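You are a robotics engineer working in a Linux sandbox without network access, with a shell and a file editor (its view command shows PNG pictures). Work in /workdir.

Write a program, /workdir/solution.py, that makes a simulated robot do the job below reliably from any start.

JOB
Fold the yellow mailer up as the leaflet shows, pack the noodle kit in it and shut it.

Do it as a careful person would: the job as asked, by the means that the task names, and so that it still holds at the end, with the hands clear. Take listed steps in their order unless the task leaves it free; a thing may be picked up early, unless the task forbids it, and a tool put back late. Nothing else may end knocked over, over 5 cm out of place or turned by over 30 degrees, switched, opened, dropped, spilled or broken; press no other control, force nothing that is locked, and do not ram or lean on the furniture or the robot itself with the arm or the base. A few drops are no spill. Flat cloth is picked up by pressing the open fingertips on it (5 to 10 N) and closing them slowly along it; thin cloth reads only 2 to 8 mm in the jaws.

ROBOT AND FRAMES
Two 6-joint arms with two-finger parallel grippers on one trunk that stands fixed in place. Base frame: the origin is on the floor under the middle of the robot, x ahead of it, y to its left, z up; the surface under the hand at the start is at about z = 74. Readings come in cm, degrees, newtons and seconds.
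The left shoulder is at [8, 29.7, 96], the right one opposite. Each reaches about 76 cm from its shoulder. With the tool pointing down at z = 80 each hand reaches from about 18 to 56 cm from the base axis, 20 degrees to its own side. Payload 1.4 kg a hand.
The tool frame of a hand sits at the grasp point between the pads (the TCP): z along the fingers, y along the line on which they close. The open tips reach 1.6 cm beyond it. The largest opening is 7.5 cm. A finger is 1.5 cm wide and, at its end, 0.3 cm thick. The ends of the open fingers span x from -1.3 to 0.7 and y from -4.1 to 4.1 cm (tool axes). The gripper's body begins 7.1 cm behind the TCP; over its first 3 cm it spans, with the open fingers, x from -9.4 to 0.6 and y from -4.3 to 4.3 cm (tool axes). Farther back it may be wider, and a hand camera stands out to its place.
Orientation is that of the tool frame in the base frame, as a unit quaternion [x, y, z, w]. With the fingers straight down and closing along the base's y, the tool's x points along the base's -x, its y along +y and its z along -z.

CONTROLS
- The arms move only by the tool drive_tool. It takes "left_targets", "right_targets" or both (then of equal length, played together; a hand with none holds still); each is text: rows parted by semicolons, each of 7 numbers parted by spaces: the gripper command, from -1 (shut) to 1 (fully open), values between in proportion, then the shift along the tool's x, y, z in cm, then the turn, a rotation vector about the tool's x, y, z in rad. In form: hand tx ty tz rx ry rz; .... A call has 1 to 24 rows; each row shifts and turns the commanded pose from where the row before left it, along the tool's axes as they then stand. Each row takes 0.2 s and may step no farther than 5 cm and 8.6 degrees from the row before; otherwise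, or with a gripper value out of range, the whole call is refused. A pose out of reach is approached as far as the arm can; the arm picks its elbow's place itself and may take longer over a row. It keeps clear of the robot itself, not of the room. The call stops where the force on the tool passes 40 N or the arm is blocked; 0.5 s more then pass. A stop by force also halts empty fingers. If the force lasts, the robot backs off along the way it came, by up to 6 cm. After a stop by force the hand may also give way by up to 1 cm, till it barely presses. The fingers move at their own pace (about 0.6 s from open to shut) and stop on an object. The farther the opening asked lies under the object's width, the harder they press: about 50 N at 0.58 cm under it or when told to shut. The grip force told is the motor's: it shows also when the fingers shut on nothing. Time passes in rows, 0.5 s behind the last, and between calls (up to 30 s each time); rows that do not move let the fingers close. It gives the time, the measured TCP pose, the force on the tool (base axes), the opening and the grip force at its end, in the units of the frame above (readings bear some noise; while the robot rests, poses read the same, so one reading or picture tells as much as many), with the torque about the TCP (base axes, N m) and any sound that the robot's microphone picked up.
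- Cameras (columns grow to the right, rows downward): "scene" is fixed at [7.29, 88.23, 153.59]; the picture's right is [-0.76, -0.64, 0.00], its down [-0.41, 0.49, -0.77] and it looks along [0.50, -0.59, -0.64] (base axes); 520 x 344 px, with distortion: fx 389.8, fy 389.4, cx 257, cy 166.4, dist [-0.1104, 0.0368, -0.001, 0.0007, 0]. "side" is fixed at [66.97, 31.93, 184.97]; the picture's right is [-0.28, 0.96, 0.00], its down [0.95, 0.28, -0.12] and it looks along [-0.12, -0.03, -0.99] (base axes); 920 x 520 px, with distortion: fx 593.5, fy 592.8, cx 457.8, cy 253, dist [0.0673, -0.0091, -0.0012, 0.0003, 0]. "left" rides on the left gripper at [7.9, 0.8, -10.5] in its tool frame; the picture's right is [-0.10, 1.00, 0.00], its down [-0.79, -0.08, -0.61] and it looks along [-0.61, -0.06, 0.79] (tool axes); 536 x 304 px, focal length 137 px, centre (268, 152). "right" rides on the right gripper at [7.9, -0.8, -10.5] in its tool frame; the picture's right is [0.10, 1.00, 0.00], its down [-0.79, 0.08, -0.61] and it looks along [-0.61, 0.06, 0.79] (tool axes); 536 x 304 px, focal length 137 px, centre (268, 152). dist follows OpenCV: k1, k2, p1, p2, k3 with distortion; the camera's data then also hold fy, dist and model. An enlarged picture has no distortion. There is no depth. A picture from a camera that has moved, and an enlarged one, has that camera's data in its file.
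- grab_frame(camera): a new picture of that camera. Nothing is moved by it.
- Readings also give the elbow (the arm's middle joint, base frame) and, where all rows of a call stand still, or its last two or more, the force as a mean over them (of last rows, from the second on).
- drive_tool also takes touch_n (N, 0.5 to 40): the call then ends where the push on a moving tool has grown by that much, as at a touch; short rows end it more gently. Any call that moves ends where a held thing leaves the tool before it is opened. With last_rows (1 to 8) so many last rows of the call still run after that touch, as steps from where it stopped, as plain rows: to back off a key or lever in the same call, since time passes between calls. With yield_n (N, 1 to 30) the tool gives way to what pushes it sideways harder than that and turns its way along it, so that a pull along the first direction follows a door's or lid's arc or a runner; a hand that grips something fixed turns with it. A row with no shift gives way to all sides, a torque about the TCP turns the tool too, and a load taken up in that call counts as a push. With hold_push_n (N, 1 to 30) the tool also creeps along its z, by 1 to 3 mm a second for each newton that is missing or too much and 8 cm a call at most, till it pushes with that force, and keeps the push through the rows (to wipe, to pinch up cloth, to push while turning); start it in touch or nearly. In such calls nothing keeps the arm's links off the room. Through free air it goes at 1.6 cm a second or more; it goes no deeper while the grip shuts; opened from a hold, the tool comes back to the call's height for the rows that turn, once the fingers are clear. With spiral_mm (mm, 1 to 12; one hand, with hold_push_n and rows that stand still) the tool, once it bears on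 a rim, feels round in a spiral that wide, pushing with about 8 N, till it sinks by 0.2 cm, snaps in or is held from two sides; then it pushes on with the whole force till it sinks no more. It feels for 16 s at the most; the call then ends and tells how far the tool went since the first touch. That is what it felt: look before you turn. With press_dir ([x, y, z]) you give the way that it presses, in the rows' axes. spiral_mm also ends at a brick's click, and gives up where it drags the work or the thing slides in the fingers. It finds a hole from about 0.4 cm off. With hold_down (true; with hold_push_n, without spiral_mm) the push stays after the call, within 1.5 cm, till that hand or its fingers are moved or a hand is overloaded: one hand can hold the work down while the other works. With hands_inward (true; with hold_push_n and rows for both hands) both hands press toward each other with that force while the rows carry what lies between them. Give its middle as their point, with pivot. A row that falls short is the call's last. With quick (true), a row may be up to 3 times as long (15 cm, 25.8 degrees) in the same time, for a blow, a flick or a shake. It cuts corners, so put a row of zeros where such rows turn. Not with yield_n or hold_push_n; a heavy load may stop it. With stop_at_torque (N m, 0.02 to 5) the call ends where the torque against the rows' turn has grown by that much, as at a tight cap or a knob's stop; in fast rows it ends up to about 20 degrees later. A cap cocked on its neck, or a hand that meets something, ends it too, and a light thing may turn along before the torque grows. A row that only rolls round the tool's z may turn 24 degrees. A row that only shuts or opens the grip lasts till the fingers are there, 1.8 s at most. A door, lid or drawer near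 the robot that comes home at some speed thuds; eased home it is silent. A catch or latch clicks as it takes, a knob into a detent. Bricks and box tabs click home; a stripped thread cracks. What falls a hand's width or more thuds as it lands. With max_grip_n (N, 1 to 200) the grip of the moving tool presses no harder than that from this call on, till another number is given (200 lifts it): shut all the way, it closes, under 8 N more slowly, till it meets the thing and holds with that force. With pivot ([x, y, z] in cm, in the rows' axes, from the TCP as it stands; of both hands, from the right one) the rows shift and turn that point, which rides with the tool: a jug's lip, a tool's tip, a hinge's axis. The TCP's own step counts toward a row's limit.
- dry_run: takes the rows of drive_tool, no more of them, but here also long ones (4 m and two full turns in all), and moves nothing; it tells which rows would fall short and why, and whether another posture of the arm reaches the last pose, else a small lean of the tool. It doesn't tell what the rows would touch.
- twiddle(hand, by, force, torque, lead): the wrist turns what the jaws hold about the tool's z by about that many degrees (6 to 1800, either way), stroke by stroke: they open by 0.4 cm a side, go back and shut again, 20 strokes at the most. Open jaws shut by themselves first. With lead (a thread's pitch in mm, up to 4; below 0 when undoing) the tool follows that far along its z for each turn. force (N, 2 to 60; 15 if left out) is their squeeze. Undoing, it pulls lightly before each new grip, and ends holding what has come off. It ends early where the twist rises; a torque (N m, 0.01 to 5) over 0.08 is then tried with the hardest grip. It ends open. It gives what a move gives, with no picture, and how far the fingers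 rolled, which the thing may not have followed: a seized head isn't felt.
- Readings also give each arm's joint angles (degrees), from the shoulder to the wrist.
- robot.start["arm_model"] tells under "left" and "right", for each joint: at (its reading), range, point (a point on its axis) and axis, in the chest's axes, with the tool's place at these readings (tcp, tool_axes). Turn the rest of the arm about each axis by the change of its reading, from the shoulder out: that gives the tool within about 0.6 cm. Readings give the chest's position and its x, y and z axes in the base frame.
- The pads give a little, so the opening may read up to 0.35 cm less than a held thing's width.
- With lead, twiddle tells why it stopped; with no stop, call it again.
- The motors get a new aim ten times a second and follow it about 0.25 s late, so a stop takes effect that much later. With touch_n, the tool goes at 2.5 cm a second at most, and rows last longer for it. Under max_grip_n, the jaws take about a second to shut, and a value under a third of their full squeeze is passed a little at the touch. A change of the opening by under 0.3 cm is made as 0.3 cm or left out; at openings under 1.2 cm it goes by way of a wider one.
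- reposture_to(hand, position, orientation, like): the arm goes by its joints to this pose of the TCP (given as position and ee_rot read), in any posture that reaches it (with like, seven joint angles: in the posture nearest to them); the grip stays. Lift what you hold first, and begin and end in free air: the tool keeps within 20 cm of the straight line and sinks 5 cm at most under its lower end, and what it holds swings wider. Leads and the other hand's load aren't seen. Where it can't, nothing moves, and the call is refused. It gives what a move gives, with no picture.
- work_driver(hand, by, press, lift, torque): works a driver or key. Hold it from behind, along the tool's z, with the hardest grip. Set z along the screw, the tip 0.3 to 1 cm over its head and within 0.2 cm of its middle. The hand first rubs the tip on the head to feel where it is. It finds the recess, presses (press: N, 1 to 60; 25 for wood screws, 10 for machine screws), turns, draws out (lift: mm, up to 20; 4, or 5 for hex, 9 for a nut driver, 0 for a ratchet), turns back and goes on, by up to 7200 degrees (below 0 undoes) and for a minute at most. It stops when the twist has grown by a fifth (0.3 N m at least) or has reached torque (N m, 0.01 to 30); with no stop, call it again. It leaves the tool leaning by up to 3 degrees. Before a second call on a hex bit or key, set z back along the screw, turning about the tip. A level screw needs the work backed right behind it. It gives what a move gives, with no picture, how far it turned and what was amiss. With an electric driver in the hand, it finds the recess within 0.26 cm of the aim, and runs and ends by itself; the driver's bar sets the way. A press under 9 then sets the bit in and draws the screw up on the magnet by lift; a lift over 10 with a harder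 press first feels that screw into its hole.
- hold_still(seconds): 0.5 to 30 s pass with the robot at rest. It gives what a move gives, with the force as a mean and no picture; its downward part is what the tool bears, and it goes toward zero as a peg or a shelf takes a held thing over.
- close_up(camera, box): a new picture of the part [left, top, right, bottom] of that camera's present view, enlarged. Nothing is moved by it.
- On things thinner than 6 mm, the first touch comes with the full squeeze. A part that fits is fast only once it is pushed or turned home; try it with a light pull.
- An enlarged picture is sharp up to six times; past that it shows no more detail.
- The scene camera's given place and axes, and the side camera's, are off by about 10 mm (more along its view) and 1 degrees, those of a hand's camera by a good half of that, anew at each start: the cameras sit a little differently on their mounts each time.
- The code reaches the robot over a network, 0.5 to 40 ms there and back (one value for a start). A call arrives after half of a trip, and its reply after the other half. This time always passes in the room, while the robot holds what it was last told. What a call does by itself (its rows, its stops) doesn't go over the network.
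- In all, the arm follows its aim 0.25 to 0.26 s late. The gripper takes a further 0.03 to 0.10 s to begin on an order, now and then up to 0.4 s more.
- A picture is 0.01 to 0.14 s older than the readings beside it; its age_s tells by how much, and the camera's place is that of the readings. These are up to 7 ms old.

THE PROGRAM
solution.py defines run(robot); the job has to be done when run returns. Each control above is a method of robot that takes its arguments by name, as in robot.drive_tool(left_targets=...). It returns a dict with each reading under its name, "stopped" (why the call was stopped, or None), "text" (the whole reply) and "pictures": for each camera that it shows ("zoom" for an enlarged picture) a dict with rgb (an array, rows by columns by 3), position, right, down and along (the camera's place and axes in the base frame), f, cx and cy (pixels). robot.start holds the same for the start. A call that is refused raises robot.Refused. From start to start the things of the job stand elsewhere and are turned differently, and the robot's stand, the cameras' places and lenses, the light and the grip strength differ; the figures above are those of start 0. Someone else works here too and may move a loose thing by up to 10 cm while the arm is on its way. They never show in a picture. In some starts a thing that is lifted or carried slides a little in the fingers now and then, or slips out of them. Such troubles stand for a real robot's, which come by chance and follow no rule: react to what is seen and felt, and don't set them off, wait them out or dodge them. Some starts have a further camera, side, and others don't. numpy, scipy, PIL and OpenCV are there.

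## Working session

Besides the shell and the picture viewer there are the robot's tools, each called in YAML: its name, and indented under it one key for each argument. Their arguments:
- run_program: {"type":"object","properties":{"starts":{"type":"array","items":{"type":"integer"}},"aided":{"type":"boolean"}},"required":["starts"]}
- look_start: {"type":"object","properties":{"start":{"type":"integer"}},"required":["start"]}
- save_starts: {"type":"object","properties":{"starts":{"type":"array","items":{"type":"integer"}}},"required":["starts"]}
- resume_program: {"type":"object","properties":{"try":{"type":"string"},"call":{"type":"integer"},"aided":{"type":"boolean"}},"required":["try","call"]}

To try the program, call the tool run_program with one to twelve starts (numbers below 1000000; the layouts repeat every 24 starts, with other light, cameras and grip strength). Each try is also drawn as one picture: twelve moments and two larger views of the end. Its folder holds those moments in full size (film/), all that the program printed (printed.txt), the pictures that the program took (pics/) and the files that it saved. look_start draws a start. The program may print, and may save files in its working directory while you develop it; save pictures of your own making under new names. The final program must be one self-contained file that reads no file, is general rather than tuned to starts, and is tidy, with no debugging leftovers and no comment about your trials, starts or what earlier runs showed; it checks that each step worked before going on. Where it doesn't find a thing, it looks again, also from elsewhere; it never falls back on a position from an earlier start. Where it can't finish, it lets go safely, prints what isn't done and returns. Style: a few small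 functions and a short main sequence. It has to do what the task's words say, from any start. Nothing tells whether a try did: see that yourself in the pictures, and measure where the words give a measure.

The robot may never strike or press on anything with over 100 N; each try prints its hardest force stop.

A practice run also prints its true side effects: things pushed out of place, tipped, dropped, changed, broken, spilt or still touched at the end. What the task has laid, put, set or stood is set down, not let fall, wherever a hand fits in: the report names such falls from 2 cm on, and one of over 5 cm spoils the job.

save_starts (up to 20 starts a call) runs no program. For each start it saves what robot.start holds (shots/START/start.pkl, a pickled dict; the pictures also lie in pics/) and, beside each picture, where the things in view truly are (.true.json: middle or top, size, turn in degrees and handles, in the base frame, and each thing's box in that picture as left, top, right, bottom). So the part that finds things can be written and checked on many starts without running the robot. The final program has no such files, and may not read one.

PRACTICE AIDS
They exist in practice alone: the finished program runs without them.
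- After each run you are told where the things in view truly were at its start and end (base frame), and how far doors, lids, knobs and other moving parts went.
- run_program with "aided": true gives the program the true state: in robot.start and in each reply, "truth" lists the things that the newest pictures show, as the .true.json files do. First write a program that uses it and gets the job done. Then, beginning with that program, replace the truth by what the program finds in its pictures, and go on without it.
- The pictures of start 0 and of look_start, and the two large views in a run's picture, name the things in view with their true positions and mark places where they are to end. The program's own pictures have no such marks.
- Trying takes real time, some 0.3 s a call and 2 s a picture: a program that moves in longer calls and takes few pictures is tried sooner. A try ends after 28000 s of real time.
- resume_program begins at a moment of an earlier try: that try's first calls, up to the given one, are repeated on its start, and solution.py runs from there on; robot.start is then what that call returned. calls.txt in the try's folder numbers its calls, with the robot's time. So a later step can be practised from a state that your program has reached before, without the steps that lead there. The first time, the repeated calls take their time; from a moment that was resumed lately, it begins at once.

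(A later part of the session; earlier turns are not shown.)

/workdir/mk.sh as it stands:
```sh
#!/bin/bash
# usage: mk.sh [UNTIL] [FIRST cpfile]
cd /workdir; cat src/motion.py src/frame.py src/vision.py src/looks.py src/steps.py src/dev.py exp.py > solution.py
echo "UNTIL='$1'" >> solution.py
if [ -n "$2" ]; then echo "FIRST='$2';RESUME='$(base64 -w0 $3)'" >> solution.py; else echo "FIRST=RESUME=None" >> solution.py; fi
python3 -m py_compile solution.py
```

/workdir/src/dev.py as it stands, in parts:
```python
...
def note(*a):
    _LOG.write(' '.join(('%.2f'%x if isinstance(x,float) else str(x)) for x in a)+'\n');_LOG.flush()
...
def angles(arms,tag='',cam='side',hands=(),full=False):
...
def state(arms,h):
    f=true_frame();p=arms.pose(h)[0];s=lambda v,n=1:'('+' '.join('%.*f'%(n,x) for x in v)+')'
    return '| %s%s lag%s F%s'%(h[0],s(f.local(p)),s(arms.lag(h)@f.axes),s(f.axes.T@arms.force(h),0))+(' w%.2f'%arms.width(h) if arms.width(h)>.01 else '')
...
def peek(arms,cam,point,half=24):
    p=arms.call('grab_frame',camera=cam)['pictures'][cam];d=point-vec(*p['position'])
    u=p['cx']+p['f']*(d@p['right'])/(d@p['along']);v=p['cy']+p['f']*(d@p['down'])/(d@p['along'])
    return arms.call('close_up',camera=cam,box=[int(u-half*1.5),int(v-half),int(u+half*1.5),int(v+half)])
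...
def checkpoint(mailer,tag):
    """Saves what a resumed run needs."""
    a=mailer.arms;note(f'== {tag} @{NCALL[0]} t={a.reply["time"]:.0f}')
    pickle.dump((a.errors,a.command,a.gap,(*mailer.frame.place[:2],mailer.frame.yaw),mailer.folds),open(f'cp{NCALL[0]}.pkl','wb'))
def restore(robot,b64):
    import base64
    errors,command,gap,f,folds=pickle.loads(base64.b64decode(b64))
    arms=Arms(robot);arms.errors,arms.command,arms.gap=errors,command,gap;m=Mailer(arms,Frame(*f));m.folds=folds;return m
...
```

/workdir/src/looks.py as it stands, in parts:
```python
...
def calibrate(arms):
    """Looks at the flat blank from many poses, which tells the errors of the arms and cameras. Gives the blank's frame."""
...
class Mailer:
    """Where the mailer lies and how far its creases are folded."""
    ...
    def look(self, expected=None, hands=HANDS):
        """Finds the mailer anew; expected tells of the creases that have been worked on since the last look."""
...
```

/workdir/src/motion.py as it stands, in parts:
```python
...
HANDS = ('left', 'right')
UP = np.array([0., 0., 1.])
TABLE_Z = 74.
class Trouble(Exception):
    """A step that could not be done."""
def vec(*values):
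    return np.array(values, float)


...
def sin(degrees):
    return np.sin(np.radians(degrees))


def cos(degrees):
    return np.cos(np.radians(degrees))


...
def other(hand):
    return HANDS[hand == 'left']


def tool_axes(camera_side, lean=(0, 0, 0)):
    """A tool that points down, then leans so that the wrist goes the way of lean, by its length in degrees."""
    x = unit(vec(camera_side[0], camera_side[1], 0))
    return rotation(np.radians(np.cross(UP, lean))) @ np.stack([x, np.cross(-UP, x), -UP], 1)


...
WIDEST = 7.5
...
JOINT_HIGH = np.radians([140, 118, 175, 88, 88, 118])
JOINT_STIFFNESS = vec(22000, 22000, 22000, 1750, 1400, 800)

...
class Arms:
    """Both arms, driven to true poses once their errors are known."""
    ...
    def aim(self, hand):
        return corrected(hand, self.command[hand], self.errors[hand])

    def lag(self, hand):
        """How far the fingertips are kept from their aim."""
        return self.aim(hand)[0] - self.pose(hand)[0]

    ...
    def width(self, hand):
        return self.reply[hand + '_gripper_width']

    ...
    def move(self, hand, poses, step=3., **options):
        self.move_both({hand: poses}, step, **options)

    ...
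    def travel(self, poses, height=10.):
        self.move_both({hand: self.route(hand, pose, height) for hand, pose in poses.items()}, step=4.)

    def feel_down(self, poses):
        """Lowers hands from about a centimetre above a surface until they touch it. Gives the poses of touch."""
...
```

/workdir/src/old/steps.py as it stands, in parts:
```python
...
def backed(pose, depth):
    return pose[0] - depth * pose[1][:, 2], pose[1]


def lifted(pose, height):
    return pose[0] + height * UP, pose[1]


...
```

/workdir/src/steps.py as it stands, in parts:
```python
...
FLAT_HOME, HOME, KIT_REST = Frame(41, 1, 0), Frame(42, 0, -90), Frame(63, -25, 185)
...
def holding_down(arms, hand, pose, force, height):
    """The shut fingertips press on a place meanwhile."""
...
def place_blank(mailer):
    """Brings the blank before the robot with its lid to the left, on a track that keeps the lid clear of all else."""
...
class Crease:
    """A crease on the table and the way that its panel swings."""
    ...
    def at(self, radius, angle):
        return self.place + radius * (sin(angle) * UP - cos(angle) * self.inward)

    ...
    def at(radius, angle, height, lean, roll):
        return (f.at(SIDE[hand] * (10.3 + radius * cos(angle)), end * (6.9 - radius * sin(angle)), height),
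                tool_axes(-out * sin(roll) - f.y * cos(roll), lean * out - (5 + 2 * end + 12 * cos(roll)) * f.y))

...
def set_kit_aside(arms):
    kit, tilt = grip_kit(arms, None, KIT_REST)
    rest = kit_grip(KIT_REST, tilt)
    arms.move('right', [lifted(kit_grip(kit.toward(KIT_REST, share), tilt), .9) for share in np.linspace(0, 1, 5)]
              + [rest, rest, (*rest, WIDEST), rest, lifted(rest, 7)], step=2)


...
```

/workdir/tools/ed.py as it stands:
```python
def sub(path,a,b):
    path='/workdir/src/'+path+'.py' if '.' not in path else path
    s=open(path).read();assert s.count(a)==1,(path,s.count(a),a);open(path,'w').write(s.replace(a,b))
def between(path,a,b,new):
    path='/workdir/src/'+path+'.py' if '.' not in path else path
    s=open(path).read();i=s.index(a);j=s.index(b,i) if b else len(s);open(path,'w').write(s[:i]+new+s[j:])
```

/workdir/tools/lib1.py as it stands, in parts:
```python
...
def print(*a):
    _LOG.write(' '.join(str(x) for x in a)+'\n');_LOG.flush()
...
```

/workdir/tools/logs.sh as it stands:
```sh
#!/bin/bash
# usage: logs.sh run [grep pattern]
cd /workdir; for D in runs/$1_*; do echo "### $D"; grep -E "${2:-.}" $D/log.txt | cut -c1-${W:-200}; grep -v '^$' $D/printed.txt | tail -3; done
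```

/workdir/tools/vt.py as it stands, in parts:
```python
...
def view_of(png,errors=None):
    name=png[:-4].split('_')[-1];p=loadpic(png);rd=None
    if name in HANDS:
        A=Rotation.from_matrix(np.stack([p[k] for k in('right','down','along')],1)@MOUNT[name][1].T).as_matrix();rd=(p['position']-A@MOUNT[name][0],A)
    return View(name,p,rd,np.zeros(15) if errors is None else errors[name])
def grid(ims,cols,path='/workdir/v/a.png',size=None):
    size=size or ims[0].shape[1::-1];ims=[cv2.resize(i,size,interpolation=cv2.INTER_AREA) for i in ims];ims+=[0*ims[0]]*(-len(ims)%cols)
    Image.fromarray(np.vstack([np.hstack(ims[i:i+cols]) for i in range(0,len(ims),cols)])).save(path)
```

resume_program:
  try: "092_start5"
  call: 195
  aided: true

```text
start 5: the program ran to its end; ended at 385 s after 22 calls; force stops 0; side effects: kit is still touched; picture: runs/093_start5/film.png
truly, at the start (base frame, cm): yellow mailer middle [47.0, 17.9, 74.1], turned -79.0 degrees; noodle kit middle [55.2, -10.6, 76.0], turned 151.0 degrees; yellow mailer inside top [47.4, 18.0, 74.2], turned -79.0 degrees; yellow mailer left front ear middle [35.0, 29.1, 74.1], turned to -0.0 degrees (shut 90.0, open 0.0); yellow mailer front wall middle [37.5, 16.0, 74.1], turned to 0.0 degrees (shut 90.0, open 0.0); yellow mailer left outer wall middle [44.3, 31.4, 74.1], turned to 0.0 degrees (shut 90.0, open 0.0); yellow mailer left wall top middle [43.6, 34.6, 74.1], turned to 0.0 degrees (shut 90.0, open 0.0); yellow mailer left inner wall middle [43.0, 37.9, 74.1], turned to 0.0 degrees (shut 90.0, open 0.0); yellow mailer right front ear middle [40.3, 3.0, 74.1], turned to -0.0 degrees (shut 90.0, open 0.0); yellow mailer left back ear middle [53.7, 32.9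, 74.1], turned to 0.0 degrees (shut 90.0, open 0.0); yellow mailer back wall middle [56.5, 19.9, 74.1], turned to -0.0 degrees (shut 90.0, open 0.0); yellow mailer right outer wall middle [49.7, 4.5, 74.1], turned to 0.0 degrees (shut 90.0, open 0.0); yellow mailer right wall top middle [50.4, 1.3, 74.1], turned to -0.0 degrees (shut 90.0, open 0.0); yellow mailer right back ear middle [59.0, 6.8, 74.1], turned to 0.0 degrees (shut 90.0, open 0.0); yellow mailer right inner wall middle [51.0, -2.0, 74.1], turned to -0.0 degrees (shut 90.0, open 0.0); yellow mailer left lid wing middle [63.7, 33.7, 74.1], turned to 0.0 degrees (shut 90.0, open 0.0)
truly, at the end (base frame, cm): yellow mailer middle [41.2, 1.0, 74.1], turned -2.0 degrees; noodle kit middle [62.4, -25.1, 75.9], turned -175.0 degrees; yellow mailer inside top [41.2, 1.4, 74.2], turned -2.0 degrees; yellow mailer front wall middle [40.9, -8.6, 74.1], turned to 0.0 degrees (shut 90.0, open 0.0); yellow mailer back wall middle [41.4, 10.8, 74.1], turned to 0.0 degrees (shut 90.0, open 0.0); yellow mailer right front ear middle [54.2, -8.9, 74.1], turned to 0.2 degrees (shut 90.0, open 0.0); yellow mailer left outer wall middle [27.5, 1.4, 74.1], turned to 0.0 degrees (shut 90.0, open 0.0); yellow mailer left back ear middle [28.1, 11.0, 74.1], turned to 0.2 degrees (shut 90.0, open 0.0); yellow mailer left wall top middle [24.1, 1.5, 74.1], turned to -0.0 degrees (shut 90.0, open 0.0); yellow mailer right outer wall middle [54.9, 0.7, 74.1], turned to 0.0 degrees (shut 90.0, open 0.0); yellow mailer left front ear middle [27.6, -8.1, 74.1], turned to 0.3 degrees (shut 90.0, open 0.0); yellow mailer right wall top middle [58.2, 0.6, 74.1], turned to 0.1 degrees (shut 90.0, open 0.0); yellow mailer left inner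 wall middle [20.9, 1.6, 74.1], turned to -0.0 degrees (shut 90.0, open 0.0); yellow mailer lid middle [41.7, 20.3, 74.1], turned to -0.0 degrees (shut 90.0, open 0.0); yellow mailer right back ear middle [54.7, 10.2, 74.1], turned to 0.3 degrees (shut 90.0, open 0.0); yellow mailer right inner wall middle [61.5, 0.5, 74.1], turned to -0.0 degrees (shut 90.0, open 0.0)
truly, parts that move: yellow mailer left front ear turns from 90 (shut) to 0 (open) degrees: -0 at the start, -0 to 0.3 on the way, 0.3 at the end; yellow mailer front wall turns from 90 (shut) to 0 (open) degrees: 0 at the start, 0 to 0.3 on the way, 0 at the end; yellow mailer left outer wall turns from 90 (shut) to 0 (open) degrees: 0 at the start, 0 to 0.1 on the way, 0 at the end; yellow mailer left wall top turns from 90 (shut) to 0 (open) degrees: 0 at the start, 0 to 0 on the way, -0 at the end; yellow mailer left inner wall turns from 90 (shut) to 0 (open) degrees: 0 at the start, 0 to 0 on the way, -0 at the end; yellow mailer right front ear turns from 90 (shut) to 0 (open) degrees: -0 at the start, -0 to 0.3 on the way, 0.2 at the end; yellow mailer left back ear turns from 90 (shut) to 0 (open) degrees: 0 at the start, 0 to 0.2 on the way, 0.2 at the end; yellow mailer back wall turns from 90 (shut) to 0 (open) degrees: -0 at the start, -0 to -0 on the way, 0 at the end
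```

```bash
cd /workdir && W=170 tools/logs.sh 093
```

```text
### runs/093_start5
#1 start: M(41.1 1.0 -2 0)  | l(0.1 23.2 17.0) lag(-0.0 -0.2 -0.0) F(0 -0 1) | r(1.6 -25.0 17.1) lag(0.2 0.0 -0.1) F(0 0 -0)
| l(-2.3 1.3 2.2) lag(-0.3 -0.1 -0.2) F(-0 -0 1)
1 | l(-2.4 1.3 1.1) lag(-0.3 -0.1 -0.1) F(-0 0 0)
0.70 | l(-2.4 1.2 0.9) lag(-0.2 -0.1 -0.2) F(-0 -0 1)
0.40 | l(-2.4 1.3 0.7) lag(-0.2 -0.1 -0.3) F(-1 -1 4)
0.10 | l(-2.4 1.3 0.6) lag(-0.2 -0.1 -0.5) F(-3 1 12)
-0.20 | l(-2.4 1.4 0.5) lag(-0.2 -0.2 -0.7) F(-4 1 19)
-0.50 | l(-2.4 1.4 0.4) lag(-0.2 -0.2 -0.9) F(-7 4 23)
5 | l(-2.4 1.3 0.6) lag(-0.9 0.2 -0.5) F(-0 0 10) [-0.69  0.45 -0.59] [-43.83  38.62 106.28  15.96 -16.39 -39.12]
10 | l(-2.5 1.4 0.5) lag(-1.5 0.6 -1.0) F(-2 0 17) [-1.38  0.9  -1.16] [-43.83  38.62 106.28  15.96 -16.39 -39.12]
14 | l(-2.6 1.4 0.4) lag(-2.0 0.9 -1.3) F(-2 0 24) [-1.94  1.27 -1.6 ] [-43.83  38.62 106.28  15.96 -16.39 -39.12]
| l(-2.6 1.4 0.4) lag(-2.0 0.9 -1.3) F(-2 1 23) | r(4.3 -14.4 2.4) lag(0.1 -0.1 -0.4) F(-1 -0 1)
| l(-2.6 1.4 0.4) lag(-2.0 0.9 -1.3) F(-2 0 23) | r(4.3 -14.5 0.3) lag(0.1 0.0 -0.3) F(-0 -0 0)
| l(-2.6 1.4 0.4) lag(-2.1 0.9 -1.3) F(-3 -1 23) | r(4.2 -14.5 -0.1) lag(0.2 0.0 -0.5) F(-0 0 7)
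| l(-2.6 1.4 0.4) lag(-2.1 0.9 -1.3) F(-4 1 25) | r(4.1 -14.1 -0.0) lag(0.3 1.6 -0.6) F(0 -6 5)
| l(-2.6 1.4 0.4) lag(-2.1 0.9 -1.3) F(-3 -0 23) | r(4.0 -12.7 -0.0) lag(0.4 2.3 -0.6) F(-1 -7 4)
| l(-2.6 1.5 0.4) lag(-2.1 0.9 -1.3) F(-2 1 24) | r(4.0 -12.6 0.0) lag(0.4 3.1 -0.6) F(-0 -9 4)
| l(-2.7 1.5 0.4) lag(-2.1 0.9 -1.3) F(-2 1 24) | r(3.9 -12.5 0.3) lag(0.4 3.1 -0.3) F(-0 -7 0)
| l(-2.6 1.5 0.4) lag(-2.1 0.9 -1.3) F(-3 2 24) | r(4.1 -9.8 0.4) lag(0.2 0.4 0.1) F(1 1 -0)
```

```bash
cd /workdir && python3 - <<'E'
exec(open('tools/ed.py').read())
sub('motion','JOINT_STIFFNESS = vec(22000, 22000, 22000, 1750, 1400, 800)','JOINT_STIFFNESS = vec(28000, 28000, 28000, 2200, 1800, 1000)')
s=open('src/steps.py').read()
s+='''

# ---- The job ----

def let_go(arms):
    """Opens the jaws on whatever they hold and draws back the hands that are down."""
    for hand in HANDS:
        pose = arms.pose(hand)
        if np.linalg.norm(pose[0][:2] - HOME.place[:2]) < 22 or pose[0][2] < TABLE_Z + 10:
            with suppress(Trouble):
                arms.move(hand, [(*pose, min(WIDEST, arms.width(hand) + 2)), pose, lifted(backed(pose, 6), 3)], step=2)


def attempt(arms, what, step, done=lambda: True, tries=4):
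    """Does a step until it is seen to have worked."""
    for _ in range(tries):
        try:
            step()
        except Trouble as trouble:
            note('  trouble in', what, trouble)  #dev
            let_go(arms)
            continue
        if done():
            return
    raise Trouble(what)
'''
open('src/steps.py','w').write(s)
E
cat > exp.py <<'E'
def trial(arms,hand,crease,width,table,twist,tilt,lean,push,gap,top,dz=.18,depth=.6):
    along,inward=crease.along,crease.inward
    axes=tool_axes(along*cos(twist)+inward*sin(twist),tilt*along-lean*inward)
    off=gap/2*(sin(lean)*UP+cos(lean)*inward)+table*UP
    P=lambda r,z:(crease.at(r,0)+z*UP+off,axes,gap)
    arms.move(hand,[P(width+1.8,2.5),P(width+1.8,.5)],step=2)
    arms.move(hand,[P(width+1.8,-depth),P(width-push,-depth)],step=.7)
    if arms.lag(hand)@inward<push*.45: r='.'
    else:
        arms.move(hand,[P(np.sqrt(width**2-h*h)-push,h) for h in np.r_[np.arange(-depth+.2,top,dz),top]])
        r='#' if arms.lag(hand)@inward>push*.4 else 'o'
    z=arms.aim(hand)[0][2]-TABLE_Z
    arms.move(hand,[P(width+1.8,max(.6,z-off[2]+.1))],step=1.5)
    return r
def main(robot):
    arms=Arms(robot);m=Mailer(arms,calibrate(arms));checkpoint(m,'calibrated')
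    attempt(arms,'aside',lambda:set_kit_aside(arms));attempt(arms,'place',lambda:place_blank(m));checkpoint(m,'place')
    for hand in HANDS:
        f=m.look()
        if hand=='left': crease,width,top,hold=Crease(f.at(0,6.6),-f.y),24.7,2,(f.at(3,-3.2),tool_axes(-f.x,-40*f.y))
        else: crease,width,top,hold=Crease(f.at(5.5,-6.6),f.y),6.2,1,(f.at(-3.5,2.5),tool_axes(-f.x,-25*f.x))
        with holding_down(arms,other(hand),hold,16,10):
            o=crease.at(width+1.8,0),tool_axes(crease.along);arms.gap[hand]=0
            arms.travel({hand:lifted(o,2)},4);table=arms.feel_down({hand:lifted(o,1)})[hand][0][2]-TABLE_Z
            note('RES',hand,table,state(arms,other(hand)))
            T=lambda **k:trial(arms,hand,crease,width,table,**{**dict(twist=0,tilt=0,lean=-4,push=3.2,gap=0,top=top),**k})
            note('RES tilt(-6,-2,2) x lean(-14,-9,-5,-1)',*[''.join(T(tilt=t,lean=l) for l in(-14,-9,-5,-1)) for t in(-6,-2,2)],
                 'push2',''.join(T(tilt=-2,lean=l,push=2) for l in(-9,-5,-1)),'tw90',''.join(T(twist=90,lean=l) for l in(-9,-4,1)),
                 'pad',''.join(T(tilt=-1,lean=l,gap=7) for l in(5,9,14)),'tw20',''.join(T(twist=20,tilt=-2,lean=l) for l in(-9,-4)))
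            angles(arms,'RES end')
E
./mk.sh
```

```text
(no output)
```

run_program:
  starts: [1,4,14,16]
  aided: true

```text
start 1: the program ran to its end; ended at 539 s after 285 calls; force stops 0; side effects: kit is still touched; kit front is still touched; picture: runs/094_start1/film.png
truly, at the start (base frame, cm): yellow mailer middle [51.2, 14.7, 74.1], turned 30.0 degrees; noodle kit middle [54.0, -11.8, 75.9], turned -44.0 degrees; yellow mailer inside top [51.0, 15.1, 74.2], turned 30.0 degrees; yellow mailer left lid wing middle [31.0, 25.6, 74.1], turned to 0.0 degrees (shut 90.0, open 0.0); yellow mailer left back ear middle [35.0, 16.4, 74.1], turned to 0.0 degrees (shut 90.0, open 0.0); yellow mailer lid middle [41.6, 31.4, 74.1], turned to 0.0 degrees (shut 90.0, open 0.0); yellow mailer back wall middle [46.4, 23.1, 74.1], turned to -0.0 degrees (shut 90.0, open 0.0); yellow mailer tuck flap middle [37.0, 39.5, 74.1], turned to 0.0 degrees (shut 90.0, open 0.0); yellow mailer left outer wall middle [39.4, 7.9, 74.1], turned to -0.0 degrees (shut 90.0, open 0.0); yellow mailer left wall top middle [36.5, 6.2, 74.1], turned to 0.0 degrees (shut 90.0, open 0.0); yellow mailer left inner wall middle [33.7, 4.6, 74.1], turned to -0.0 degrees (shut 90.0, open 0.0); yellow mailer right lid wing middle [52.0, 37.7, 74.1], turned to 0.0 degrees (shut 90.0, open 0.0); yellow mailer right back ear middle [58.0, 29.7, 74.1], turned to 0.0 degrees (shut 90.0, open 0.0); yellow mailer left front ear middle [44.5, -0.2, 74.1], turned to -0.0 degrees (shut 90.0, open 0.0); yellow mailer front wall middle [56.1, 6.4, 74.1], turned to 0.0 degrees (shut 90.0, open 0.0); yellow mailer right outer wall middle [63.1, 21.6, 74.1], turned to 0.0 degrees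 (shut 90.0, open 0.0)
truly, at the end (base frame, cm): yellow mailer middle [41.3, 0.4, 74.1], turned 11.0 degrees; noodle kit middle [62.5, -24.8, 75.9], turned 4.0 degrees; yellow mailer inside top [41.3, 0.8, 74.2], turned 11.0 degrees; yellow mailer right front ear middle [56.2, -6.5, 74.1], turned to 0.1 degrees (shut 90.0, open 0.0); yellow mailer back wall middle [39.5, 9.9, 74.1], turned to 0.0 degrees (shut 90.0, open 0.0); yellow mailer left outer wall middle [27.9, -2.2, 74.1], turned to -0.3 degrees (shut 90.0, open 0.0); yellow mailer front wall middle [43.2, -9.1, 74.1], turned to 0.1 degrees (shut 90.0, open 0.0); yellow mailer left back ear middle [26.5, 7.3, 74.1], turned to 0.0 degrees (shut 90.0, open 0.0); yellow mailer right outer wall middle [54.8, 3.0, 74.1], turned to 0.0 degrees (shut 90.0, open 0.0); yellow mailer left wall top middle [24.6, -2.8, 74.1], turned to -0.0 degrees (shut 90.0, open 0.0); yellow mailer right wall top middle [58.1, 3.6, 74.1], turned to -0.0 degrees (shut 90.0, open 0.0); yellow mailer left front ear middle [30.1, -11.5, 74.1], turned to 0.1 degrees (shut 90.0, open 0.0); yellow mailer right inner wall middle [61.3, 4.2, 74.1], turned to -0.0 degrees (shut 90.0, open 0.0); yellow mailer left inner wall middle [21.4, -3.4, 74.0], turned to -0.0 degrees (shut 90.0, open 0.0); yellow mailer lid middle [37.7, 19.3, 74.1], turned to -0.0 degrees (shut 90.0, open 0.0); yellow mailer left lid wing middle [25.8, 17.3, 74.1], turned to 0.0 degrees (shut 90.0, open 0.0)
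truly, parts that move: yellow mailer left lid wing turns from 90 (shut) to 0 (open) degrees: 0 at the start, 0 to 0.1 on the way, 0 at the end; yellow mailer left back ear turns from 90 (shut) to 0 (open) degrees: 0 at the start, 0 to 0.1 on the way, 0 at the end; yellow mailer lid turns from 90 (shut) to 0 (open) degrees: 0 at the start, -0.1 to 4.9 on the way, -0 at the end; yellow mailer back wall turns from 90 (shut) to 0 (open) degrees: -0 at the start, -0 to 1.1 on the way, 0 at the end; yellow mailer tuck flap turns from 90 (shut) to 0 (open) degrees: 0 at the start, -0.1 to 5.9 on the way, 0 at the end; yellow mailer left outer wall turns from 90 (shut) to 0 (open) degrees: -0 at the start, -0.3 to -0 on the way, -0.3 at the end; yellow mailer left wall top turns from 90 (shut) to 0 (open) degrees: 0 at the start, 0 to 0 on the way, -0 at the end; yellow mailer left inner wall turns from 90 (shut) to 0 (open) degrees: -0 at the start, -0 to -0 on the way, -0 at the end

start 4: the program ran to its end; ended at 415 s after 218 calls; force stops 0; side effects: none; picture: runs/094_start4/film.png
truly, at the start (base frame, cm): yellow mailer middle [47.4, 7.8, 74.1], turned 137.0 degrees; noodle kit middle [34.3, -27.0, 75.9], turned 46.0 degrees; yellow mailer inside top [47.1, 7.5, 74.2], turned 137.0 degrees; yellow mailer right outer wall middle [37.3, 17.0, 74.1], turned to 0.0 degrees (shut 90.0, open 0.0); yellow mailer right wall top middle [34.9, 19.3, 74.1], turned to 0.0 degrees (shut 90.0, open 0.0); yellow mailer right inner wall middle [32.4, 21.5, 74.1], turned to 0.0 degrees (shut 90.0, open 0.0); yellow mailer right back ear middle [31.1, 9.7, 74.1], turned to 0.0 degrees (shut 90.0, open 0.0); yellow mailer right front ear middle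 [44.1, 23.8, 74.1], turned to -0.0 degrees (shut 90.0, open 0.0); yellow mailer tuck flap middle [28.1, -13.3, 74.1], turned to -0.0 degrees (shut 90.0, open 0.0); yellow mailer back wall middle [40.8, 0.6, 74.1], turned to -0.0 degrees (shut 90.0, open 0.0); yellow mailer lid middle [34.4, -6.4, 74.1], turned to 0.0 degrees (shut 90.0, open 0.0); yellow mailer front wall middle [53.9, 14.9, 74.1], turned to 0.0 degrees (shut 90.0, open 0.0); yellow mailer right lid wing middle [25.3, 1.6, 74.1], turned to 0.0 degrees (shut 90.0, open 0.0); yellow mailer left lid wing middle [43.1, -14.8, 74.1], turned to 0.0 degrees (shut 90.0, open 0.0); yellow mailer left back ear middle [50.7, -8.3, 74.1], turned to 0.0 degrees (shut 90.0, open 0.0); yellow mailer left outer wall middle [57.5, -1.5, 74.1], turned to 0.0 degrees (shut 90.0, open 0.0)
truly, at the end (base frame, cm): yellow mailer middle [47.4, 7.8, 74.1], turned 137.0 degrees; noodle kit middle [34.3, -27.0, 75.9], turned 46.0 degrees; yellow mailer inside top [47.1, 7.5, 74.2], turned 137.0 degrees; yellow mailer tuck flap middle [28.1, -13.3, 74.1], turned to -0.0 degrees (shut 90.0, open 0.0); yellow mailer left lid wing middle [43.1, -14.8, 74.1], turned to 0.0 degrees (shut 90.0, open 0.0); yellow mailer lid middle [34.4, -6.4, 74.1], turned to 0.0 degrees (shut 90.0, open 0.0); yellow mailer right inner wall middle [32.4, 21.5, 74.1], turned to 0.0 degrees (shut 90.0, open 0.0); yellow mailer right lid wing middle [25.3, 1.6, 74.1], turned to 0.0 degrees (shut 90.0, open 0.0); yellow mailer right wall top middle [34.9, 19.3, 74.1], turned to 0.0 degrees (shut 90.0, open 0.0); yellow mailer left back ear middle [50.7, -8.3, 74.1], turned to 0.0 degrees (shut 90.0, open 0.0); yellow mailer back wall middle [40.8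, 0.6, 74.1], turned to -0.0 degrees (shut 90.0, open 0.0); yellow mailer right front ear middle [44.1, 23.8, 74.1], turned to -0.0 degrees (shut 90.0, open 0.0); yellow mailer right outer wall middle [37.3, 17.0, 74.1], turned to 0.0 degrees (shut 90.0, open 0.0); yellow mailer right back ear middle [31.1, 9.7, 74.1], turned to 0.0 degrees (shut 90.0, open 0.0); yellow mailer left outer wall middle [57.5, -1.5, 74.1], turned to 0.0 degrees (shut 90.0, open 0.0); yellow mailer left wall top middle [59.9, -3.8, 74.1], turned to 0.0 degrees (shut 90.0, open 0.0)
truly, parts that move: yellow mailer right outer wall turns from 90 (shut) to 0 (open) degrees: 0 at the start, 0 to 0 on the way, 0 at the end; yellow mailer right wall top turns from 90 (shut) to 0 (open) degrees: 0 at the start, 0 to 0 on the way, 0 at the end; yellow mailer right inner wall turns from 90 (shut) to 0 (open) degrees: 0 at the start, 0 to 0 on the way, 0 at the end; yellow mailer right back ear turns from 90 (shut) to 0 (open) degrees: 0 at the start, 0 to 0 on the way, 0 at the end; yellow mailer right front ear turns from 90 (shut) to 0 (open) degrees: -0 at the start, -0 to -0 on the way, -0 at the end; yellow mailer tuck flap turns from 90 (shut) to 0 (open) degrees: -0 at the start, -0 to -0 on the way, -0 at the end; yellow mailer back wall turns from 90 (shut) to 0 (open) degrees: -0 at the start, -0 to -0 on the way, -0 at the end; yellow mailer lid turns from 90 (shut) to 0 (open) degrees: 0 at the start, 0 to 0 on the way, 0 at the end

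start 14: the program ran to its end; ended at 829 s after 464 calls; force stops 0; side effects: none; picture: runs/094_start14/film.png
truly, at the start (base frame, cm): yellow mailer middle [46.1, 30.4, 74.1], turned -142.0 degrees; noodle kit middle [44.3, -13.4, 75.9], turned -52.0 degrees; yellow mailer inside top [46.4, 30.1, 74.2], turned -142.0 degrees; yellow mailer right front ear middle [29.8, 29.8, 74.1], turned to -0.0 degrees (shut 90.0, open 0.0); yellow mailer right outer wall middle [35.3, 22.0, 74.1], turned to 0.0 degrees (shut 90.0, open 0.0); yellow mailer right wall top middle [32.6, 20.0, 74.1], turned to 0.0 degrees (shut 90.0, open 0.0); yellow mailer front wall middle [40.2, 38.1, 74.1], turned to 0.0 degrees (shut 90.0, open 0.0); yellow mailer right inner wall middle [30.0, 18.0, 74.1], turned to 0.0 degrees (shut 90.0, open 0.0); yellow mailer right back ear middle [41.4, 14.7, 74.1], turned to 0.0 degrees (shut 90.0, open 0.0); yellow mailer right lid wing middle [48.5, 7.6, 74.1], turned to 0.0 degrees (shut 90.0, open 0.0); yellow mailer back wall middle [52.1, 22.7, 74.1], turned to -0.0 degrees (shut 90.0, open 0.0); yellow mailer left front ear middle [50.8, 46.1, 74.1], turned to -0.0 degrees (shut 90.0, open 0.0); yellow mailer left outer wall middle [57.0, 38.8, 74.1], turned to 0.0 degrees (shut 90.0, open 0.0); yellow mailer left wall top middle [59.6, 40.8, 74.1], turned to 0.0 degrees (shut 90.0, open 0.0); yellow mailer lid middle [57.9, 15.2, 74.1], turned to 0.0 degrees (shut 90.0, open 0.0); yellow mailer left back ear middle [62.5, 31.0, 74.1], turned to 0.0 degrees (shut 90.0, open 0.0)
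truly, at the end (base frame, cm): yellow mailer middle [41.1, 1.3, 74.1], turned -3.0 degrees; noodle kit middle [62.6, -25.1, 75.9], turned 5.0 degrees; yellow mailer inside top [41.1, 1.7, 74.2], turned -3.0 degrees; yellow mailer front wall middle [40.6, -8.4, 74.1], turned to 0.3 degrees (shut 90.0, open 0.0); yellow mailer right front ear middle [53.9, -9.0, 74.1], turned to 0.0 degrees (shut 90.0, open 0.0); yellow mailer left outer wall middle [27.4, 2.0, 74.1], turned to 0.4 degrees (shut 90.0, open 0.0); yellow mailer back wall middle [41.7, 11.0, 74.1], turned to 0.0 degrees (shut 90.0, open 0.0); yellow mailer left back ear middle [28.4, 11.5, 74.1], turned to 0.3 degrees (shut 90.0, open 0.0); yellow mailer left wall top middle [24.1, 2.2, 74.1], turned to -0.1 degrees (shut 90.0, open 0.0); yellow mailer left front ear middle [27.3, -7.5, 74.1], turned to 0.4 degrees (shut 90.0, open 0.0); yellow mailer left inner wall middle [20.8, 2.4, 74.2], turned to -0.1 degrees (shut 90.0, open 0.0); yellow mailer right outer wall middle [54.8, 0.5, 74.1], turned to 0.2 degrees (shut 90.0, open 0.0); yellow mailer lid middle [42.2, 20.5, 74.1], turned to -0.0 degrees (shut 90.0, open 0.0); yellow mailer left lid wing middle [30.1, 21.4, 74.1], turned to 0.3 degrees (shut 90.0, open 0.0); yellow mailer right wall top middle [58.1, 0.3, 74.1], turned to -0.0 degrees (shut 90.0, open 0.0); yellow mailer right back ear middle [54.9, 10.1, 74.1], turned to 0.2 degrees (shut 90.0, open 0.0)
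truly, parts that move: yellow mailer right front ear turns from 90 (shut) to 0 (open) degrees: -0 at the start, -0 to 0.1 on the way, 0 at the end; yellow mailer right outer wall turns from 90 (shut) to 0 (open) degrees: 0 at the start, 0 to 0.4 on the way, 0.2 at the end; yellow mailer right wall top turns from 90 (shut) to 0 (open) degrees: 0 at the start, -0.1 to 0.1 on the way, -0 at the end; yellow mailer front wall turns from 90 (shut) to 0 (open) degrees: 0 at the start, 0 to 10.3 on the way, 0.3 at the end; yellow mailer right inner wall turns from 90 (shut) to 0 (open) degrees: 0 at the start, -0.1 to 0 on the way, -0.1 at the end; yellow mailer right back ear turns from 90 (shut) to 0 (open) degrees: 0 at the start, -0.1 to 0.3 on the way, 0.2 at the end; yellow mailer right lid wing turns from 90 (shut) to 0 (open) degrees: 0 at the start, 0 to 0.4 on the way, 0.4 at the end; yellow mailer back wall turns from 90 (shut) to 0 (open) degrees: -0 at the start, -0 to 1.1 on the way, 0 at the end

start 16: the program ran to its end; ended at 706 s after 384 calls; force stops 0; side effects: none; picture: runs/094_start16/film.png
truly, at the start (base frame, cm): yellow mailer middle [40.9, 16.6, 74.1], turned -71.0 degrees; noodle kit middle [43.7, -33.7, 75.9], turned 136.0 degrees; yellow mailer inside top [41.3, 16.8, 74.2], turned -71.0 degrees; yellow mailer front wall middle [31.8, 13.4, 74.1], turned to 0.0 degrees (shut 90.0, open 0.0); yellow mailer right front ear middle [36.4, 0.9, 74.1], turned to -0.0 degrees (shut 90.0, open 0.0); yellow mailer left front ear middle [27.5, 26.0, 74.1], turned to -0.0 degrees (shut 90.0, open 0.0); yellow mailer right outer wall middle [45.5, 3.7, 74.1], turned to 0.0 degrees (shut 90.0, open 0.0); yellow mailer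 left outer wall middle [36.4, 29.5, 74.1], turned to 0.0 degrees (shut 90.0, open 0.0); yellow mailer right wall top middle [46.6, 0.6, 74.1], turned to 0.0 degrees (shut 90.0, open 0.0); yellow mailer left wall top middle [35.3, 32.7, 74.1], turned to 0.0 degrees (shut 90.0, open 0.0); yellow mailer back wall middle [50.1, 19.8, 74.1], turned to -0.0 degrees (shut 90.0, open 0.0); yellow mailer right inner wall middle [47.7, -2.5, 74.1], turned to 0.0 degrees (shut 90.0, open 0.0); yellow mailer left inner wall middle [34.2, 35.8, 74.1], turned to 0.0 degrees (shut 90.0, open 0.0); yellow mailer right back ear middle [54.4, 7.2, 74.1], turned to 0.0 degrees (shut 90.0, open 0.0); yellow mailer left back ear middle [45.5, 32.3, 74.1], turned to 0.0 degrees (shut 90.0, open 0.0); yellow mailer lid middle [59.1, 23.0, 74.1], turned to 0.0 degrees (shut 90.0, open 0.0)
truly, at the end (base frame, cm): yellow mailer middle [40.7, 2.4, 74.1], turned 1.0 degrees; noodle kit middle [62.5, -25.0, 75.9], turned -176.0 degrees; yellow mailer inside top [40.7, 2.8, 74.2], turned 1.0 degrees; yellow mailer front wall middle [40.9, -7.3, 74.1], turned to 0.7 degrees (shut 90.0, open 0.0); yellow mailer left outer wall middle [27.0, 2.2, 74.1], turned to 0.1 degrees (shut 90.0, open 0.0); yellow mailer back wall middle [40.5, 12.1, 74.1], turned to 0.0 degrees (shut 90.0, open 0.0); yellow mailer right front ear middle [54.2, -6.9, 74.1], turned to 0.2 degrees (shut 90.0, open 0.0); yellow mailer left back ear middle [27.2, 11.7, 74.1], turned to 0.1 degrees (shut 90.0, open 0.0); yellow mailer left wall top middle [23.7, 2.1, 74.1], turned to -0.1 degrees (shut 90.0, open 0.0); yellow mailer left front ear middle [27.6, -7.4, 74.1], turned to 0.2 degrees (shut 90.0, open 0.0); yellow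 mailer left inner wall middle [20.4, 2.0, 74.1], turned to -0.1 degrees (shut 90.0, open 0.0); yellow mailer right outer wall middle [54.4, 2.7, 74.1], turned to 0.1 degrees (shut 90.0, open 0.0); yellow mailer lid middle [40.4, 21.7, 74.1], turned to -0.0 degrees (shut 90.0, open 0.0); yellow mailer right back ear middle [53.8, 12.2, 74.1], turned to 0.2 degrees (shut 90.0, open 0.0); yellow mailer left lid wing middle [28.2, 21.7, 74.1], turned to 0.3 degrees (shut 90.0, open 0.0); yellow mailer right wall top middle [57.8, 2.7, 74.1], turned to -0.0 degrees (shut 90.0, open 0.0)
truly, parts that move: yellow mailer front wall turns from 90 (shut) to 0 (open) degrees: 0 at the start, 0 to 6.6 on the way, 0.7 at the end; yellow mailer right front ear turns from 90 (shut) to 0 (open) degrees: -0 at the start, -0 to 0.3 on the way, 0.2 at the end; yellow mailer left front ear turns from 90 (shut) to 0 (open) degrees: -0 at the start, -0 to 0.3 on the way, 0.2 at the end; yellow mailer right outer wall turns from 90 (shut) to 0 (open) degrees: 0 at the start, 0 to 0.3 on the way, 0.1 at the end; yellow mailer left outer wall turns from 90 (shut) to 0 (open) degrees: 0 at the start, 0 to 0.2 on the way, 0.1 at the end; yellow mailer right wall top turns from 90 (shut) to 0 (open) degrees: 0 at the start, 0 to 0.5 on the way, -0 at the end; yellow mailer left wall top turns from 90 (shut) to 0 (open) degrees: 0 at the start, -0.1 to 0 on the way, -0.1 at the end; yellow mailer back wall turns from 90 (shut) to 0 (open) degrees: -0 at the start, -0 to 1.2 on the way, 0 at the end
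```

```bash
cd /workdir && W=150 tools/logs.sh 094 'RES|rouble|ROUBLE|calib|KIT|==|!#|Error|LOOK'
```

```text
### runs/094_start1
calibrated 0.95 [-0.2 -0.3  0.7 -1.3 -1.8  1.8 -0.1  0.2  0.1  0.1 -0.4 -1.1] [-0.3  0.4  0.5  2.9 -0.6 -1.4  0.1 -0.2 -0.  -0.2 -0.   0.3]
== calibrated @58 t=116
#69 KIT [ 54.07 -11.61 317.18] score 2561/4869 err [0.07 0.19] 1 75.90 0
#77 KIT [ 50.87 -14.1  317.9 ] score 3744/6135 err [ 0.17 -0.  ] 1 75.90 0
#86 LOOK 1.02 (51.1 14.7 30) err(-0.1 -0.0 -0.1)
#102 LOOK 0.89 (41.6 1.9 29) err(-0.1 -0.0 0.1)
#119 LOOK 0.92 (41.7 0.9 8) err(-0.1 0.0 -0.6)
#136 LOOK 0.92 (41.6 1.0 8) err(-0.1 0.1 -0.1)
#153 LOOK 0.91 (41.6 0.9 6) err(-0.1 0.0 -0.6)
== place @153 t=282
#156 LOOK 0.92 (41.6 0.9 6) err(-0.1 0.0 -0.6)
RES left 0.10 | r(2.8 -3.4 -0.1) lag(-0.4 -1.8 -2.4) F(1 1 13)
RES tilt(-6,-2,2) x lean(-14,-9,-5,-1) oooo oooo oooo push2 ooo tw90 o## pad ### tw20 oo
#263 RES end: M(41.3 0.3 11 0) 
#269 LOOK 0.90 (41.2 0.3 11) err(-0.1 -0.1 -0.4)
RES right -0.24 | l(-4.0 2.3 0.5) lag(-1.0 1.4 -1.1) F(-1 1 20)
  !#285 stopped in row 9 (left hand): the arm was blocked (hand on something outside); the commanded pose is now the measured one
TROUBLE a hand met something: stopped in row 9 (left hand): the arm was blocked (hand on something outside); the commanded pose is now the measured on
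### runs/094_start14
calibrated 0.97 [ 0.6  0.   0.3 -1.   1.2  0.2 -0.   0.2  0.1  0.  -0.3  0.2] [ 0.1  0.5  0.3  3.1 -0.1 -0.1 -0.  -0.2 -0.  -0.3 -0.6 -0.2]
== calibrated @58 t=115
#69 KIT [ 44.42 -13.09 307.36] score 2783/4916 err [0.12 0.31] -1 75.90 0
#78 LOOK 1.00 (46.0 30.6 218) err(-0.1 0.2 -0.1)
#94 LOOK 0.99 (41.5 22.9 219) err(-0.2 0.2 0.6)
#111 LOOK 0.96 (39.5 5.3 248) err(-0.1 0.1 -0.0)
#128 LOOK 0.99 (40.2 1.3 278) err(0.1 0.1 0.2)
#145 LOOK 0.97 (40.0 0.6 301) err(0.1 0.2 0.8)
#162 LOOK 0.94 (41.0 0.7 341) err(-0.0 0.3 0.2)
#178 LOOK 0.90 (40.5 0.9 351) err(-0.1 0.3 0.5)
#194 LOOK 0.90 (40.5 0.9 352) err(-0.1 0.3 0.1)
#211 LOOK 0.91 (40.6 0.9 353) err(-0.0 0.3 0.5)
#227 LOOK 0.90 (40.6 0.9 353) err(-0.1 0.3 -0.2)
#243 LOOK 0.89 (40.7 0.9 353) err(-0.0 0.2 0.0)
== place @243 t=398
#246 LOOK 0.90 (40.7 0.9 353) err(-0.0 0.2 0.0)
RES left -0.01 | r(2.6 -3.4 -0.1) lag(-0.2 -2.0 -2.4) F(2 0 14)
RES tilt(-6,-2,2) x lean(-14,-9,-5,-1) oooo #### #### push2 ### tw90 ### pad o## tw20 oo
#352 RES end: M(40.5 0.7 -6 0) 
#358 LOOK 0.94 (40.4 0.9 354) err(-0.1 0.2 -0.0)
RES right -0.26 | l(-4.1 2.8 0.2) lag(-1.4 1.0 -0.9) F(-4 -0 27)
RES tilt(-6,-2,2) x lean(-14,-9,-5,-1) o### #### #### push2 ### tw90 ### pad o#o tw20 o#
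#463 RES end: M(41.1 1.3 -3 0) 
### runs/094_start16
calibrated 0.97 [ 0.  -0.  -0.4 -3.3 -0.5 -0.7 -0.   0.1 -0.1 -0.  -0.3 -0.1] [-0.7  0.1  0.5  0.1 -2.5 -1.8  0.1 -0.1 -0.2 -0.5 -0.3 -1. ]
== calibrated @58 t=117
#69 KIT [ 43.68 -33.98 136.66] score 3190/4434 err [-0.02 -0.28] 1 75.90 0
#78 LOOK 1.02 (40.9 16.5 289) err(-0.0 -0.1 0.4)
#94 LOOK 1.01 (40.7 4.4 291) err(-0.1 -0.1 -0.5)
#111 LOOK 0.98 (39.9 1.2 316) err(-0.1 -0.1 -0.2)
#128 LOOK 0.98 (40.4 0.7 349) err(-0.2 -0.0 0.0)
#144 LOOK 1.00 (40.4 0.9 353) err(-0.2 -0.0 -0.2)
#160 LOOK 0.99 (40.4 0.9 353) err(-0.2 -0.0 0.1)
== place @160 t=285
#163 LOOK 0.99 (40.4 0.9 353) err(-0.2 -0.0 0.1)
RES left -0.09 | r(2.6 -3.7 -0.0) lag(-0.3 -1.9 -2.3) F(2 -2 13)
RES tilt(-6,-2,2) x lean(-14,-9,-5,-1) oooo #### #### push2 ### tw90 o#o pad ### tw20 oo
#270 RES end: M(40.4 0.8 -5 0) 
#276 LOOK 1.00 (40.2 0.7 354) err(-0.2 -0.1 -0.6)
RES right -0.24 | l(-4.0 2.3 0.4) lag(-1.5 1.2 -1.3) F(-0 0 11)
RES tilt(-6,-2,2) x lean(-14,-9,-5,-1) oooo o### #### push2 ooo tw90 ### pad .oo tw20 o#
#383 RES end: M(40.7 2.4 1 0) 
### runs/094_start4
calibrated 0.93 [ 0.6  0.3 -0.1  2.5  0.6 -2.8  0.   0.1  0.1 -0.   0.3 -0.3] [-0.   0.3  0.2  3.2  0.3  0.5 -0.1 -0.2  0.   0.5  0.6  0. ]
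== calibrated @57 t=112
#68 KIT [ 34.55 -26.98  44.35] score 1075/5039 err [0.25 0.02] -2 75.90 0
#78 KIT [ 34.55 -26.98  46.3 ] score 1080/5073 err [0.25 0.02] 0 75.90 0
#88 KIT [ 34.7  -27.12  44.9 ] score 932/4822 err [ 0.4  -0.12] -1 75.90 0
#98 KIT [ 34.57 -26.94  46.67] score 1066/5060 err [0.27 0.06] 1 75.90 0
  trouble in aside the noodle kit was not found
#108 KIT [ 34.57 -26.99  47.2 ] score 935/4774 err [0.27 0.01] 1 75.90 0
#118 KIT [ 34.67 -27.05  45.78] score 1103/5088 err [ 0.37 -0.05] 0 75.90 0
#128 KIT [ 34.53 -26.87  45.93] score 971/4818 err [0.23 0.13] 0 75.90 0
#138 KIT [ 34.69 -27.02  46.27] score 1106/5035 err [ 0.39 -0.02] 0 75.90 0
  trouble in aside the noodle kit was not found
#148 KIT [ 34.6  -26.98  45.96] score 941/4770 err [0.3  0.02] 0 75.90 0
#158 KIT [ 34.59 -27.    46.06] score 1129/5082 err [0.29 0.  ] 0 75.90 0
#168 KIT [ 34.66 -27.11  44.21] score 949/4815 err [ 0.36 -0.11] -2 75.90 0
#178 KIT [ 34.57 -26.89  46.37] score 1090/5068 err [0.27 0.11] 0 75.90 0
  trouble in aside the noodle kit was not found
#188 KIT [ 34.65 -27.01  47.1 ] score 967/4800 err [ 0.35 -0.01] 1 75.90 0
#198 KIT [ 34.63 -27.    45.65] score 1107/5074 err [ 0.33 -0.  ] 0 75.90 0
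#208 KIT [ 34.68 -27.09  46.18] score 981/4846 err [ 0.38 -0.09] 0 75.90 0
#218 KIT [ 34.59 -26.96  45.37] score 1154/5075 err [0.29 0.04] -1 75.90 0
  trouble in aside the noodle kit was not found
TROUBLE aside
```

```bash
cd /workdir && python3 - <<'E'
exec(open('tools/ed.py').read())
between('exp.py','def main(robot):',None,'''def main(robot):
    m=restore(robot,RESUME);arms=m.arms
    for hand in HANDS:
        f=m.look()
        if hand=='left': crease,width,top,hold=Crease(f.at(0,6.6),-f.y),24.7,2,(f.at(0,-3.2),tool_axes(-f.x,-40*f.y))
        else: crease,width,top,hold=Crease(f.at(4.5,-6.6),f.y),6.2,1,(f.at(1,3),tool_axes(-f.x,-45*f.x))
        with holding_down(arms,other(hand),hold,16,10):
            o=crease.at(width+1.8,0),tool_axes(crease.along);arms.gap[hand]=0
            arms.travel({hand:lifted(o,2)},4);table=arms.feel_down({hand:lifted(o,1)})[hand][0][2]-TABLE_Z
            note('RES',hand,table,state(arms,other(hand)))
            T=lambda **k:trial(arms,hand,crease,width,table,**{**dict(twist=0,tilt=0,lean=-4,push=3.2,gap=0,top=top),**k})
            for tw,ti in ((0,0),(12,5),(25,10),(-12,-5),(-25,-10),(45,7),(-45,-7)):
                note('RES',tw,ti,'lean -4,2,8:',''.join(T(twist=tw,tilt=ti,lean=l) for l in(-4,2,8)),'pad 5,12:',''.join(T(twist=tw,tilt=ti,lean=l,gap=4) for l in(7,14)) if abs(tw)<20 else '',state(arms,other(hand)))
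            angles(arms,'RES end')
            if hand=='right':
                arms.move(hand,[(crease.at(3,0)+2*UP,tool_axes(crease.along,4*crease.inward),0)]);peek(arms,'side',f.at(0,-4,8),80);peek(arms,'scene',f.at(0,-4,8),50)
''')
E
./mk.sh x x runs/094_start1/cp153.pkl; cat > t.py <<'E'
exec(open('/workdir/tools/vt.py').read())
ims=[]
for p in ['runs/094_start4/pics/066_right.png','runs/094_start4/pics/068_right.png']+sorted(glob.glob('runs/094_start1/pics/06[6-9]_right.png')):
    try: v=view_of(p)
    except: print('no',p);continue
    ys,xs=np.nonzero(v.red);cx,cy=int(np.median(xs)),int(np.median(ys));C=lambda im:np.pad(im,((60,60),(80,80),(0,0)))[cy:cy+120,cx:cx+160]
    im=v.picture['rgb'].copy();im2=im.copy();im2[v.red]=(0,200,200);ims+=[C(im),C(im2)]
grid(ims,4,size=(300,225))
E
ls runs/094_start4/pics | grep -E '^06.*png'; python3 t.py
```

```text
061_right.png
063_right.png
066_right.png
068_right.png
```

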